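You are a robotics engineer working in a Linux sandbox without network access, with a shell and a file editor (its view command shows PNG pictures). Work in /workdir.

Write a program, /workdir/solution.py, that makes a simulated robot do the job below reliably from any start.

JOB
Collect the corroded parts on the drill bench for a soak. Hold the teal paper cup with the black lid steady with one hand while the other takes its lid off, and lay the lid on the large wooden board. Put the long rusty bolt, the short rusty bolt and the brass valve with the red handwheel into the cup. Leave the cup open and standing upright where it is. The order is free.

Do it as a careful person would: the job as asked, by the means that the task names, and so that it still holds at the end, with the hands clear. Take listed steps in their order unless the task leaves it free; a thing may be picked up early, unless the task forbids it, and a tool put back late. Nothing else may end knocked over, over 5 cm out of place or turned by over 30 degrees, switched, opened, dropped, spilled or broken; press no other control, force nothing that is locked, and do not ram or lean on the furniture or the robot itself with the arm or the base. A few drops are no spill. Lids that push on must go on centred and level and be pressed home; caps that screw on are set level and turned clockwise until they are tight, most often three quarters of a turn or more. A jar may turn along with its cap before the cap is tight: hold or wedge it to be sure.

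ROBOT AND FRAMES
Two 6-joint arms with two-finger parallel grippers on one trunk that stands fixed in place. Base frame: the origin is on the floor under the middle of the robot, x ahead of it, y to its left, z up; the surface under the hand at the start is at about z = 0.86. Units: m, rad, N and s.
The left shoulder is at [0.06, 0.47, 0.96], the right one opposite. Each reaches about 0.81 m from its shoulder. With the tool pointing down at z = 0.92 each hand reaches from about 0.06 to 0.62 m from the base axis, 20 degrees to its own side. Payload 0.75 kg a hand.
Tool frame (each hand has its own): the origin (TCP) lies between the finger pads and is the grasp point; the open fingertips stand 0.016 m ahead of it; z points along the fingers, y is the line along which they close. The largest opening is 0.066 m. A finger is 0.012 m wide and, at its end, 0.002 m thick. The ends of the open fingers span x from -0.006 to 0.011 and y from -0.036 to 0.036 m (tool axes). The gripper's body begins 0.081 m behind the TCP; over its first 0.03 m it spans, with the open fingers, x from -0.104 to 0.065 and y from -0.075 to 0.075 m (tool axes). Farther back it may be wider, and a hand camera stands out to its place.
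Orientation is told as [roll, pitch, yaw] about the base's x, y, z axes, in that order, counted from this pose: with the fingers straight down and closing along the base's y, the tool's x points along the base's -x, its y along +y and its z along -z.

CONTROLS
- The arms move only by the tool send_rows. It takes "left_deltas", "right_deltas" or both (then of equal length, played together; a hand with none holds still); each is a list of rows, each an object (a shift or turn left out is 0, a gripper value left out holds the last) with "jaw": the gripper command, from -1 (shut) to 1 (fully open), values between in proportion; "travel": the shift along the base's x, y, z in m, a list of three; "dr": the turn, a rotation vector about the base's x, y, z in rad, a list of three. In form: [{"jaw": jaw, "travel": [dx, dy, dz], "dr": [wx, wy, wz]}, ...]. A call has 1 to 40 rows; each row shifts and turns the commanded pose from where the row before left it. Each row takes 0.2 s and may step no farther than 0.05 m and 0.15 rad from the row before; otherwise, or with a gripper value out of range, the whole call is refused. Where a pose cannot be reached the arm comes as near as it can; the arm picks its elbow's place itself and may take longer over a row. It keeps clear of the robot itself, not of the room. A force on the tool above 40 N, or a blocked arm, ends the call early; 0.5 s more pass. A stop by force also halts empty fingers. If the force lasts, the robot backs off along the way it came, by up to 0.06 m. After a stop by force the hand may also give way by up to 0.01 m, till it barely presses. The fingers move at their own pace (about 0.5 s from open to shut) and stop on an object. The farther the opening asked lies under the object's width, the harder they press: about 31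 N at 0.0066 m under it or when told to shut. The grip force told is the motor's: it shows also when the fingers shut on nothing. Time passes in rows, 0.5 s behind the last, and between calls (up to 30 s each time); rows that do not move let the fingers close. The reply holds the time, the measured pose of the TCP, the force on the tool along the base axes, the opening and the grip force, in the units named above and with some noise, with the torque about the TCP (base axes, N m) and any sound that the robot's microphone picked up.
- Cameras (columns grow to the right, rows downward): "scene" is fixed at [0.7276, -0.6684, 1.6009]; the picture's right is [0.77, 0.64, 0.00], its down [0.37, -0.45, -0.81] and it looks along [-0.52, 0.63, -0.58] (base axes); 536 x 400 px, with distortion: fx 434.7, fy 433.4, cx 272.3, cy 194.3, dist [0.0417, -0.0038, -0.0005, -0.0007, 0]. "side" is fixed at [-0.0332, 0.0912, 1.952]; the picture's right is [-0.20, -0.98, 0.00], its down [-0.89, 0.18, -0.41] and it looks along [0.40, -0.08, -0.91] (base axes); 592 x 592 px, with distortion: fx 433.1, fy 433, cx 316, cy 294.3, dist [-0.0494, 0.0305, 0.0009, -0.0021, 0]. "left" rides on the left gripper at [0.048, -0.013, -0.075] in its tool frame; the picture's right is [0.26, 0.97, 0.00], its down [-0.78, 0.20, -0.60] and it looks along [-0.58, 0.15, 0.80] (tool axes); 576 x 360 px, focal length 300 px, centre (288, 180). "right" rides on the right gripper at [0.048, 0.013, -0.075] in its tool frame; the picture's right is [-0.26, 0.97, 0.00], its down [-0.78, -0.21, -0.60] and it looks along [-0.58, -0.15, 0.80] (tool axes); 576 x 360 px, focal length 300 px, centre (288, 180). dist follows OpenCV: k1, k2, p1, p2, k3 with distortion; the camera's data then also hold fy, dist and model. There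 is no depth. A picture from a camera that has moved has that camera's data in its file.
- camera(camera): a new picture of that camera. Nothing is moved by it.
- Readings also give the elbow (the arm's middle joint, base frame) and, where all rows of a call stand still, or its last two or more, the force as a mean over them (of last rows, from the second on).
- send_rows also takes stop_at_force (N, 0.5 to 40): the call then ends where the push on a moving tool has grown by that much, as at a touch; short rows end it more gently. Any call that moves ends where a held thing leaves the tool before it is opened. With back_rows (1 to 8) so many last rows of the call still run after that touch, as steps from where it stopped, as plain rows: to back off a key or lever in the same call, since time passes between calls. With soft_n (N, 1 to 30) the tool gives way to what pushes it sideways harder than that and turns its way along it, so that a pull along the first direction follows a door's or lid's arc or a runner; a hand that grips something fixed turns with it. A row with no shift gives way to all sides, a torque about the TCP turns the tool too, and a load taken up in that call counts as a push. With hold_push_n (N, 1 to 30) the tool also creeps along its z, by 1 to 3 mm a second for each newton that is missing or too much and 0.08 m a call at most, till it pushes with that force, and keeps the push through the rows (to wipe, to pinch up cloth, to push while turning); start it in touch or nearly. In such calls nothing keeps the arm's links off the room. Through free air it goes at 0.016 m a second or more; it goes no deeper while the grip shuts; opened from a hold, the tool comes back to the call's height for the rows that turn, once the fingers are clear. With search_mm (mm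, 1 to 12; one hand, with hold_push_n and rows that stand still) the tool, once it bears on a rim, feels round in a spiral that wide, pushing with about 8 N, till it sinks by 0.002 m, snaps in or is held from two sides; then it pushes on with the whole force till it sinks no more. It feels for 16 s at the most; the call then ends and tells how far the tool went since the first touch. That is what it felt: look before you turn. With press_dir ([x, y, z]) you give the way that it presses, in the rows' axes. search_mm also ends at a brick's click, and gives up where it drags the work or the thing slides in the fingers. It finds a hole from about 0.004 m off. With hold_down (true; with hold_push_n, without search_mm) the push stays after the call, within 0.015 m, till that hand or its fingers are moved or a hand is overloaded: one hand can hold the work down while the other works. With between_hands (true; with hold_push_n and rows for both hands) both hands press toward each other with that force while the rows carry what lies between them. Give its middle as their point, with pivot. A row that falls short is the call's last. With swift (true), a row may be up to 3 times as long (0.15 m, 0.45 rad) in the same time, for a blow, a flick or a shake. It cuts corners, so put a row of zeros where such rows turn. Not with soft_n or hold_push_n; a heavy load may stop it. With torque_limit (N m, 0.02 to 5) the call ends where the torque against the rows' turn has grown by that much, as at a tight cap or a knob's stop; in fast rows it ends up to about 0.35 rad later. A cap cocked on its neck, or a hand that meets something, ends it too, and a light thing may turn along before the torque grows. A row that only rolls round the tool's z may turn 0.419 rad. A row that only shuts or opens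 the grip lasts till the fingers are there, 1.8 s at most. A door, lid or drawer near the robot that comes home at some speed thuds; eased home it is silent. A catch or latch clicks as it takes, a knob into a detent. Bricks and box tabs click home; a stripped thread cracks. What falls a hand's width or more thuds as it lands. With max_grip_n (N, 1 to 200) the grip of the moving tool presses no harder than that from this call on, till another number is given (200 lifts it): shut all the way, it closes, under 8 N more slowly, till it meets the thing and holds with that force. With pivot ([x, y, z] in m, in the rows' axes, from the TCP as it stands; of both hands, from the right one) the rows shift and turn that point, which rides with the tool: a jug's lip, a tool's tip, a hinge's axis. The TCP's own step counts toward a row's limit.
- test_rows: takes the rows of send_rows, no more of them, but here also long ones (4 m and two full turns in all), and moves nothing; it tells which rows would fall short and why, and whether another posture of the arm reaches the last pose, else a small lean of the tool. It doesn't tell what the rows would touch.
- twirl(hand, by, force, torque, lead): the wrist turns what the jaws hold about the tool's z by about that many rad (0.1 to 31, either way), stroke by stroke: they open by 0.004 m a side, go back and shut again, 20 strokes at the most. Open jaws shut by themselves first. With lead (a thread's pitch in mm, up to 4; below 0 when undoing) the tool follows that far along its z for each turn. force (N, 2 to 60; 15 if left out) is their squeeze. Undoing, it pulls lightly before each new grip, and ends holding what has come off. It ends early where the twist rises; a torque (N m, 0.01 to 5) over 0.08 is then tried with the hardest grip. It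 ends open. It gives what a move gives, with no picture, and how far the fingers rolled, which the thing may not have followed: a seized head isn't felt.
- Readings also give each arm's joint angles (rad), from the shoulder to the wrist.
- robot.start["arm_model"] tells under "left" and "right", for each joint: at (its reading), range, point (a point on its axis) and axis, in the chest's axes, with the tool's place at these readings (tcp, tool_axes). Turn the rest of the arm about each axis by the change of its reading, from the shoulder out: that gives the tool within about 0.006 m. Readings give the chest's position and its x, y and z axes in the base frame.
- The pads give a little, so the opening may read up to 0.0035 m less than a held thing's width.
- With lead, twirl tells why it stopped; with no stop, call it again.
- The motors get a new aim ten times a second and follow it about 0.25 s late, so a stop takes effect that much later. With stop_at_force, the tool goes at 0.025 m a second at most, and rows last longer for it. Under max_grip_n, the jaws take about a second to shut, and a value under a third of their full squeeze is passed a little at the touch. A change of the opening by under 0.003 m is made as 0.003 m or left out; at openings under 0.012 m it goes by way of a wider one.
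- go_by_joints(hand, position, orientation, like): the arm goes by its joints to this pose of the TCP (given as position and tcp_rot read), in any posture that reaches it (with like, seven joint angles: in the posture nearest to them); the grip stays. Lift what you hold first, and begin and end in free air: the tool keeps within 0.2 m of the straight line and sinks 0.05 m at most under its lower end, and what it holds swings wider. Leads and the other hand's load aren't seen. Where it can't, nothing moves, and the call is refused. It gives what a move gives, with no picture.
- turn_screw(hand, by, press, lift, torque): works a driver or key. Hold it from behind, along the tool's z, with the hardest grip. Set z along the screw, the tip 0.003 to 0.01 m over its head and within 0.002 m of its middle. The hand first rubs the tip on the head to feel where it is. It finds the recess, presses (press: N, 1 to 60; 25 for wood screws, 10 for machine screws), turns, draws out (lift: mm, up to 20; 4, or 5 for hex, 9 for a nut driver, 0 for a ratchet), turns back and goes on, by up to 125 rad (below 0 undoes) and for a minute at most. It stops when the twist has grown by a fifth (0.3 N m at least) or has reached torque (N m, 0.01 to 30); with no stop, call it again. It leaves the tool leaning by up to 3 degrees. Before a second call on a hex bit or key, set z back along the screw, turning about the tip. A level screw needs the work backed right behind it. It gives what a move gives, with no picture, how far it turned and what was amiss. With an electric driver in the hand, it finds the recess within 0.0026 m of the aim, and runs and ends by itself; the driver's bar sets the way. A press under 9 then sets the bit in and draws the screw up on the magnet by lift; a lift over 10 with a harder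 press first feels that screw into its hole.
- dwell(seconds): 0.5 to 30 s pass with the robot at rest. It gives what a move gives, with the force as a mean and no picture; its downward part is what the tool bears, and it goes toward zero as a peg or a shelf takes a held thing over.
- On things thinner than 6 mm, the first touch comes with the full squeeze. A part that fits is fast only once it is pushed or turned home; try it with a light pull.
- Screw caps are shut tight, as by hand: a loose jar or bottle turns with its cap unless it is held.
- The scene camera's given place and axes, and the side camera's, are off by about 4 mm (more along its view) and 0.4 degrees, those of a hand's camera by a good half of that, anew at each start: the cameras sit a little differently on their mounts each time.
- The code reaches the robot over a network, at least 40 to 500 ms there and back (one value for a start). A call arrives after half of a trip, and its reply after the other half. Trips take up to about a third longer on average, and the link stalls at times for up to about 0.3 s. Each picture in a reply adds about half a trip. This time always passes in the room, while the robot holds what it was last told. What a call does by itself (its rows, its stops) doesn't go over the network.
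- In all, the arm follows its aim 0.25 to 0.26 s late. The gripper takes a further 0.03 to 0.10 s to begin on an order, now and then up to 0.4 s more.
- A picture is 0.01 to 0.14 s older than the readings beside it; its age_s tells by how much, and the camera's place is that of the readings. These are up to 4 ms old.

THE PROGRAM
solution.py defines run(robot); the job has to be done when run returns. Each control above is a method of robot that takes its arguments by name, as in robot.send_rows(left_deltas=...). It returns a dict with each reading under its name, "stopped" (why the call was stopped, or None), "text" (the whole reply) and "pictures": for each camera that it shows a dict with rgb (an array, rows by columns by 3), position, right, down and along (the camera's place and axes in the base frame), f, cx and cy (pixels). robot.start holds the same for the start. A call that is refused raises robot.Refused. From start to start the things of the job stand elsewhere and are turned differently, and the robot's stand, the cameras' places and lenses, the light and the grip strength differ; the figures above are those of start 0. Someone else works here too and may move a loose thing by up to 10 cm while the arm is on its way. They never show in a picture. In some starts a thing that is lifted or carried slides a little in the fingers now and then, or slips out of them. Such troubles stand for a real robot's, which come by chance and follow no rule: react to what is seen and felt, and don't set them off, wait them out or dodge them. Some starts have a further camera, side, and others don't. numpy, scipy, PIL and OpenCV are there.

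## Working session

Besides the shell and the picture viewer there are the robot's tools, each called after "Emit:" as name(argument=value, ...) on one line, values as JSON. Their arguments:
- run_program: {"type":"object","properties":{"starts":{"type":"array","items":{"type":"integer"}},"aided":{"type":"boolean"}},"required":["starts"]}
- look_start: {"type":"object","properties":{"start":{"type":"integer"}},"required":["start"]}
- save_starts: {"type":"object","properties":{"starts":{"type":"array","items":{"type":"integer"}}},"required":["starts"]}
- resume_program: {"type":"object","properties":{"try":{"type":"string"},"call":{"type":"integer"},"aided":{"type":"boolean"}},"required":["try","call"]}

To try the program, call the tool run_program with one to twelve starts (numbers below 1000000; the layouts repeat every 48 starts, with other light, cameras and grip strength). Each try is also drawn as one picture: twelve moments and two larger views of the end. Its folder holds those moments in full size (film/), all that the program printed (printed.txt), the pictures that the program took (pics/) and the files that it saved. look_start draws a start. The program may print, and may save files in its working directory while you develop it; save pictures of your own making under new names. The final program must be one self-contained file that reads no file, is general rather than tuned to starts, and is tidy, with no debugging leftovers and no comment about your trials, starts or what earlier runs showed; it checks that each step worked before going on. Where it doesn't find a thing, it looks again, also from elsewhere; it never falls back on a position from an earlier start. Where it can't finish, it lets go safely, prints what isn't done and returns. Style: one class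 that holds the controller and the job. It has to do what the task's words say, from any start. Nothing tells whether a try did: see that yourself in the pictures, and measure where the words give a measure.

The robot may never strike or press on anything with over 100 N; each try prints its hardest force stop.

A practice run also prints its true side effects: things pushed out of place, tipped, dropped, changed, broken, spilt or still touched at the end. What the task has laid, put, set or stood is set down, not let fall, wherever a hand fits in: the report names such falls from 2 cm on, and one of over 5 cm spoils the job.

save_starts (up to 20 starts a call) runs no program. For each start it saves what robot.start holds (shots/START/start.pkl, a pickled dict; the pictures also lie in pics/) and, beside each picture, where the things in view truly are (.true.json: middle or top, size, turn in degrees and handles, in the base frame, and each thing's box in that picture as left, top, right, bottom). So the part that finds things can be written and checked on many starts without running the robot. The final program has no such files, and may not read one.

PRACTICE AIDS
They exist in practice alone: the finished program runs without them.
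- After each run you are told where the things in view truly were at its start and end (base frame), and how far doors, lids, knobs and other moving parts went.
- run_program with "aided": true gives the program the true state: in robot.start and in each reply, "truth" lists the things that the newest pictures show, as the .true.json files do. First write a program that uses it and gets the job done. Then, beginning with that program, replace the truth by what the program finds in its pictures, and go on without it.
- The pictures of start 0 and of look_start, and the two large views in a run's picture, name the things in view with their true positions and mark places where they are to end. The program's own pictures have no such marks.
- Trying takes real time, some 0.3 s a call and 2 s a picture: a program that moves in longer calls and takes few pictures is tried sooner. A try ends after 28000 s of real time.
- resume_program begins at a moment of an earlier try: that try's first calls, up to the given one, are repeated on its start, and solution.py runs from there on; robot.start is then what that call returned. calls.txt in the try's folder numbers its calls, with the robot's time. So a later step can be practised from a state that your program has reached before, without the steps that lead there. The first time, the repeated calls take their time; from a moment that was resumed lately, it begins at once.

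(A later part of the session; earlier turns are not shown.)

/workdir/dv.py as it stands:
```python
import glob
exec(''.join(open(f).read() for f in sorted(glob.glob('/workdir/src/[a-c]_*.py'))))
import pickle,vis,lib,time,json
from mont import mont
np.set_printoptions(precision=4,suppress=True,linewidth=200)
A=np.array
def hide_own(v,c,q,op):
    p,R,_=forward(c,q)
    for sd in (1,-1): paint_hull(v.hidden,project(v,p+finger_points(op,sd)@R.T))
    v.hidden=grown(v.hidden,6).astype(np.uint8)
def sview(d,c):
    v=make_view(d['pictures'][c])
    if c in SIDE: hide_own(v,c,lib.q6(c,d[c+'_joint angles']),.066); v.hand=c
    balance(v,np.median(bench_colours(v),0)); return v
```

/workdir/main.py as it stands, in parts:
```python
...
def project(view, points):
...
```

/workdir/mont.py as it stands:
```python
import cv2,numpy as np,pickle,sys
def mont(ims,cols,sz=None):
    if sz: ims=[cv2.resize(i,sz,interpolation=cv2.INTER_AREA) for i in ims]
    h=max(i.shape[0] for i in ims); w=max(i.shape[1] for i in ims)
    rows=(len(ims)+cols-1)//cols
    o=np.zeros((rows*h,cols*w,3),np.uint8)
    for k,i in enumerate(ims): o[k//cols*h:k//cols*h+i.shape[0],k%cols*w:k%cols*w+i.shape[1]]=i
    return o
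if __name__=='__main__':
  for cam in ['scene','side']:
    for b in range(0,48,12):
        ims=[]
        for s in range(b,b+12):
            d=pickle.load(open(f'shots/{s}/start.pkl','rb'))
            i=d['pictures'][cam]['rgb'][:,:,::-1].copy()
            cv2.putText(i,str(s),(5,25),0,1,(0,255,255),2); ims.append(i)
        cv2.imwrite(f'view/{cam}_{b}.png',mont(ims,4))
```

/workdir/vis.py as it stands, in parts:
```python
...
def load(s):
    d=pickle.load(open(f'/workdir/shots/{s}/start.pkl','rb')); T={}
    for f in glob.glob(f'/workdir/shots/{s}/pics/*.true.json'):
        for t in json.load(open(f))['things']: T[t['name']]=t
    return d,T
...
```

View /workdir/view/c.png

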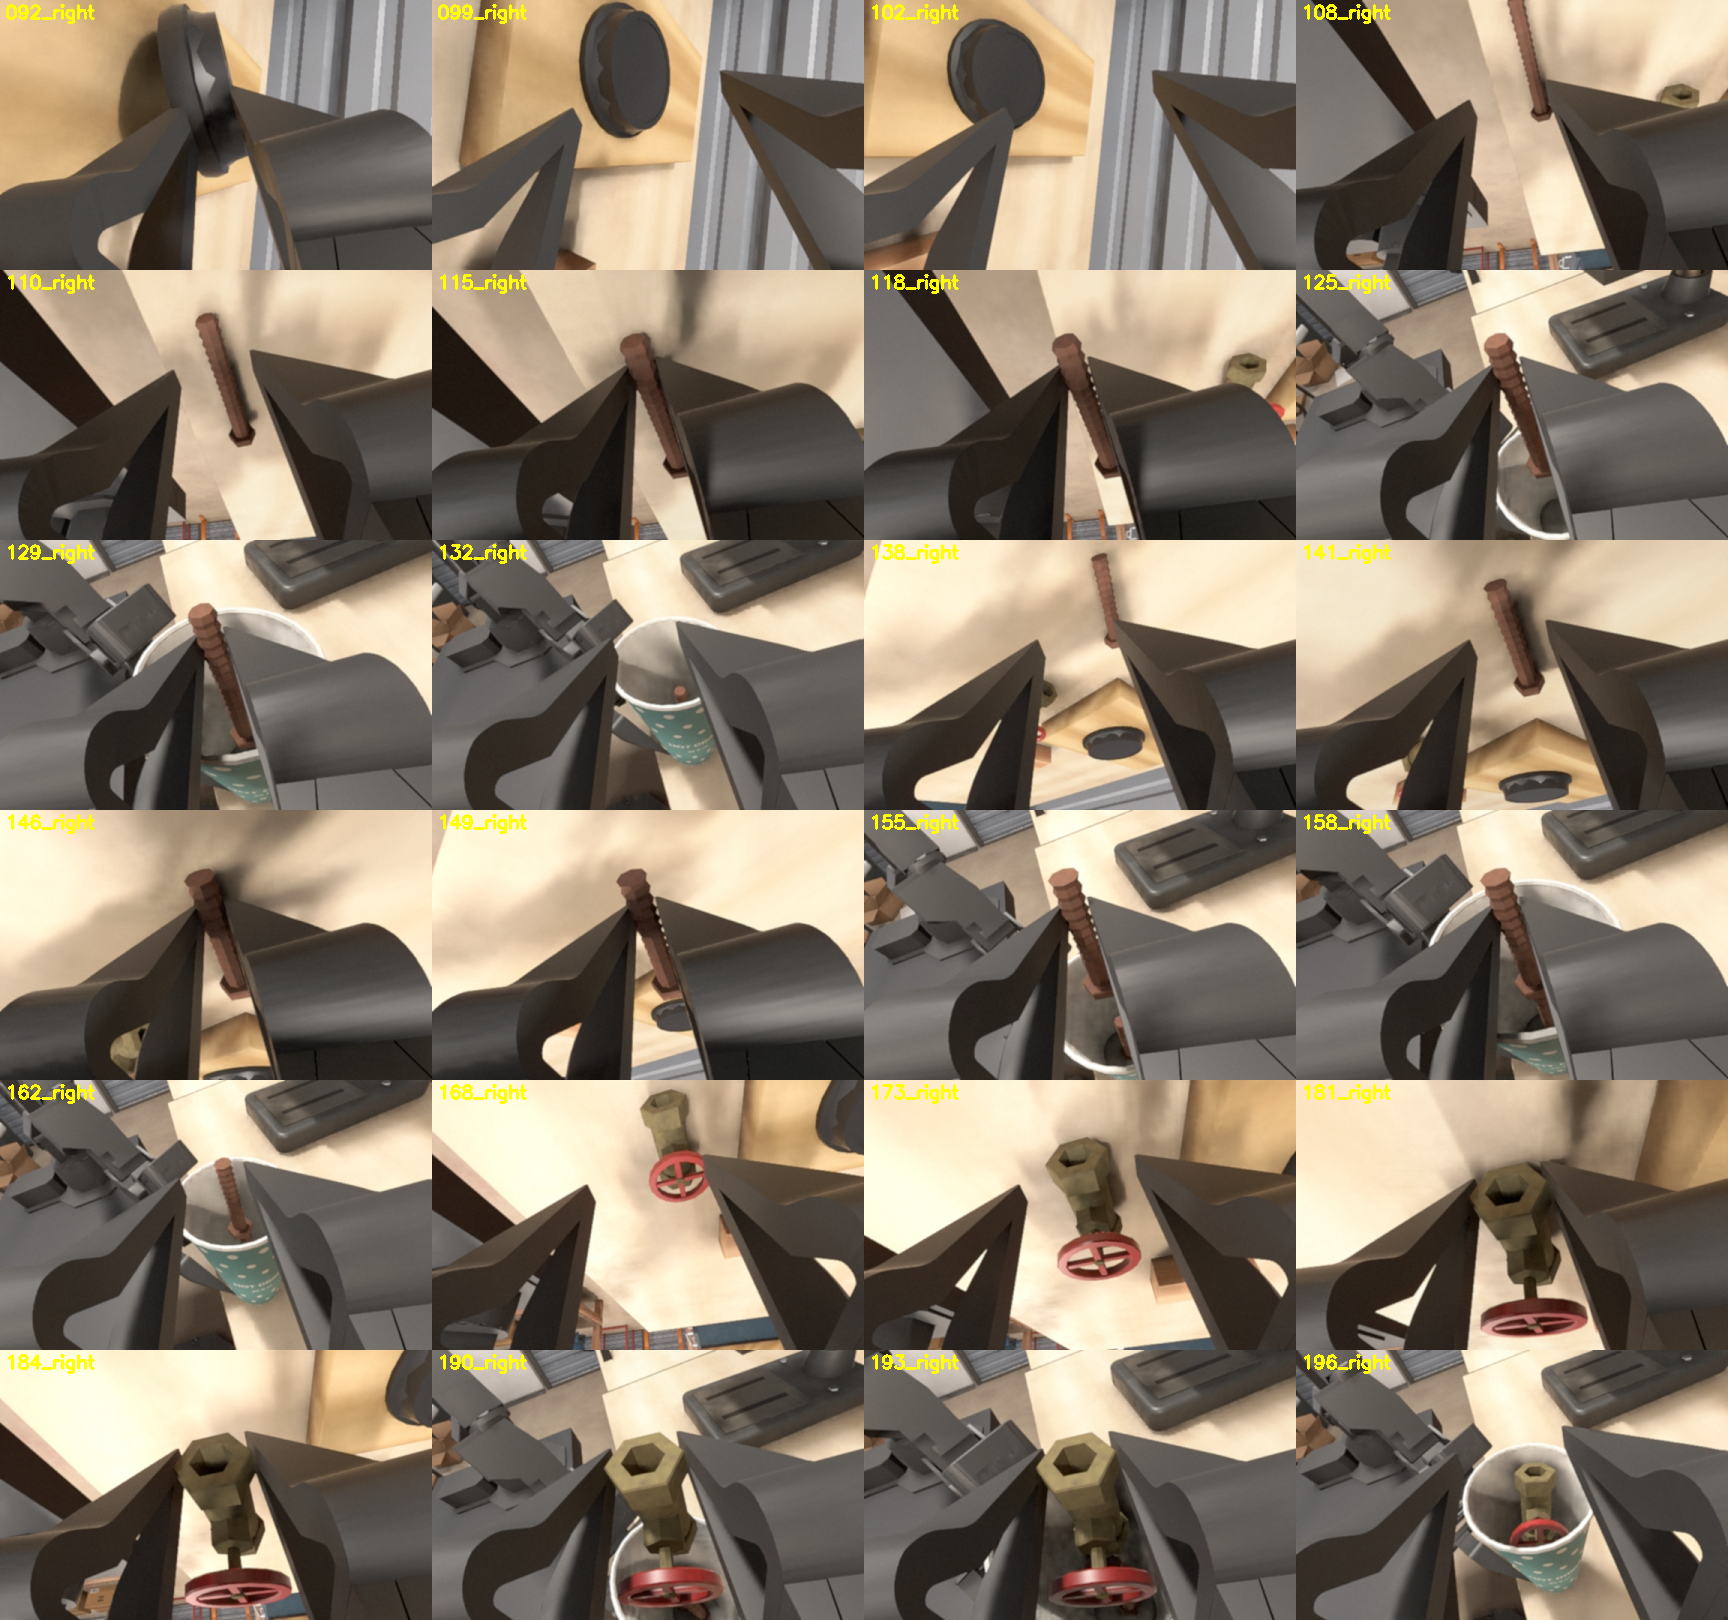

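View /workdir/runs/024_start2/film.png

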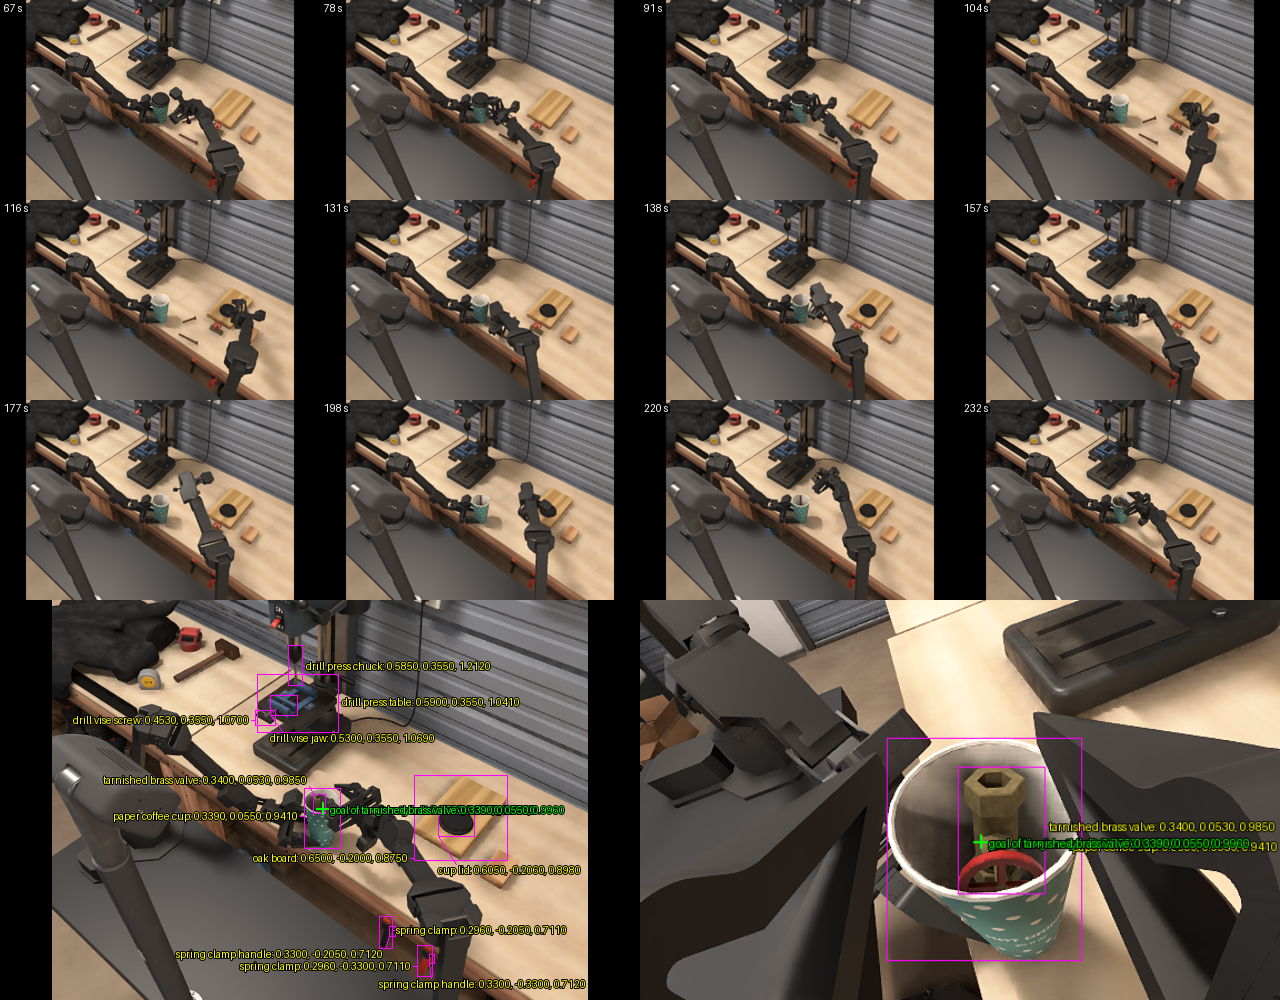

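```bash
cd /workdir; cat > t14.py <<'E'
from dv import *
import sys
cam=sys.argv[1]; mode=sys.argv[2]
xs=np.arange(.88,.2,-.004); ys=np.arange(.6,-.6,-.004)+(.35 if cam=='left' else 0)
G=np.stack(np.broadcast_arrays(xs[:,None],ys[None,:],.885),-1)
ims=[]
for s in range(48):
    d,tr=vis.load(s); v=sview(d,cam); p=project(v,G).astype(np.float32)
    src=v.rgb[...,::-1] if mode=='rgb' else np.clip(np.stack([128+v.blue*400,200+v.light*120,128+v.red*400],-1),0,255)
    if mode=='sat': src=np.repeat(np.clip((v.red-v.blue)*600,0,255)[...,None],3,-1)
    im=cv2.remap(np.ascontiguousarray(src),p[...,0],p[...,1],cv2.INTER_LINEAR).astype(np.uint8).copy()
    cv2.putText(im,str(s),(3,15),0,.5,(0,255,255),1); ims.append(im)
cv2.imwrite(f'view/{cam}_{mode}.png',mont(ims,6))
E
python t14.py scene rgb; python t14.py scene sat; python t14.py left rgb
```

```text
(no output)
```

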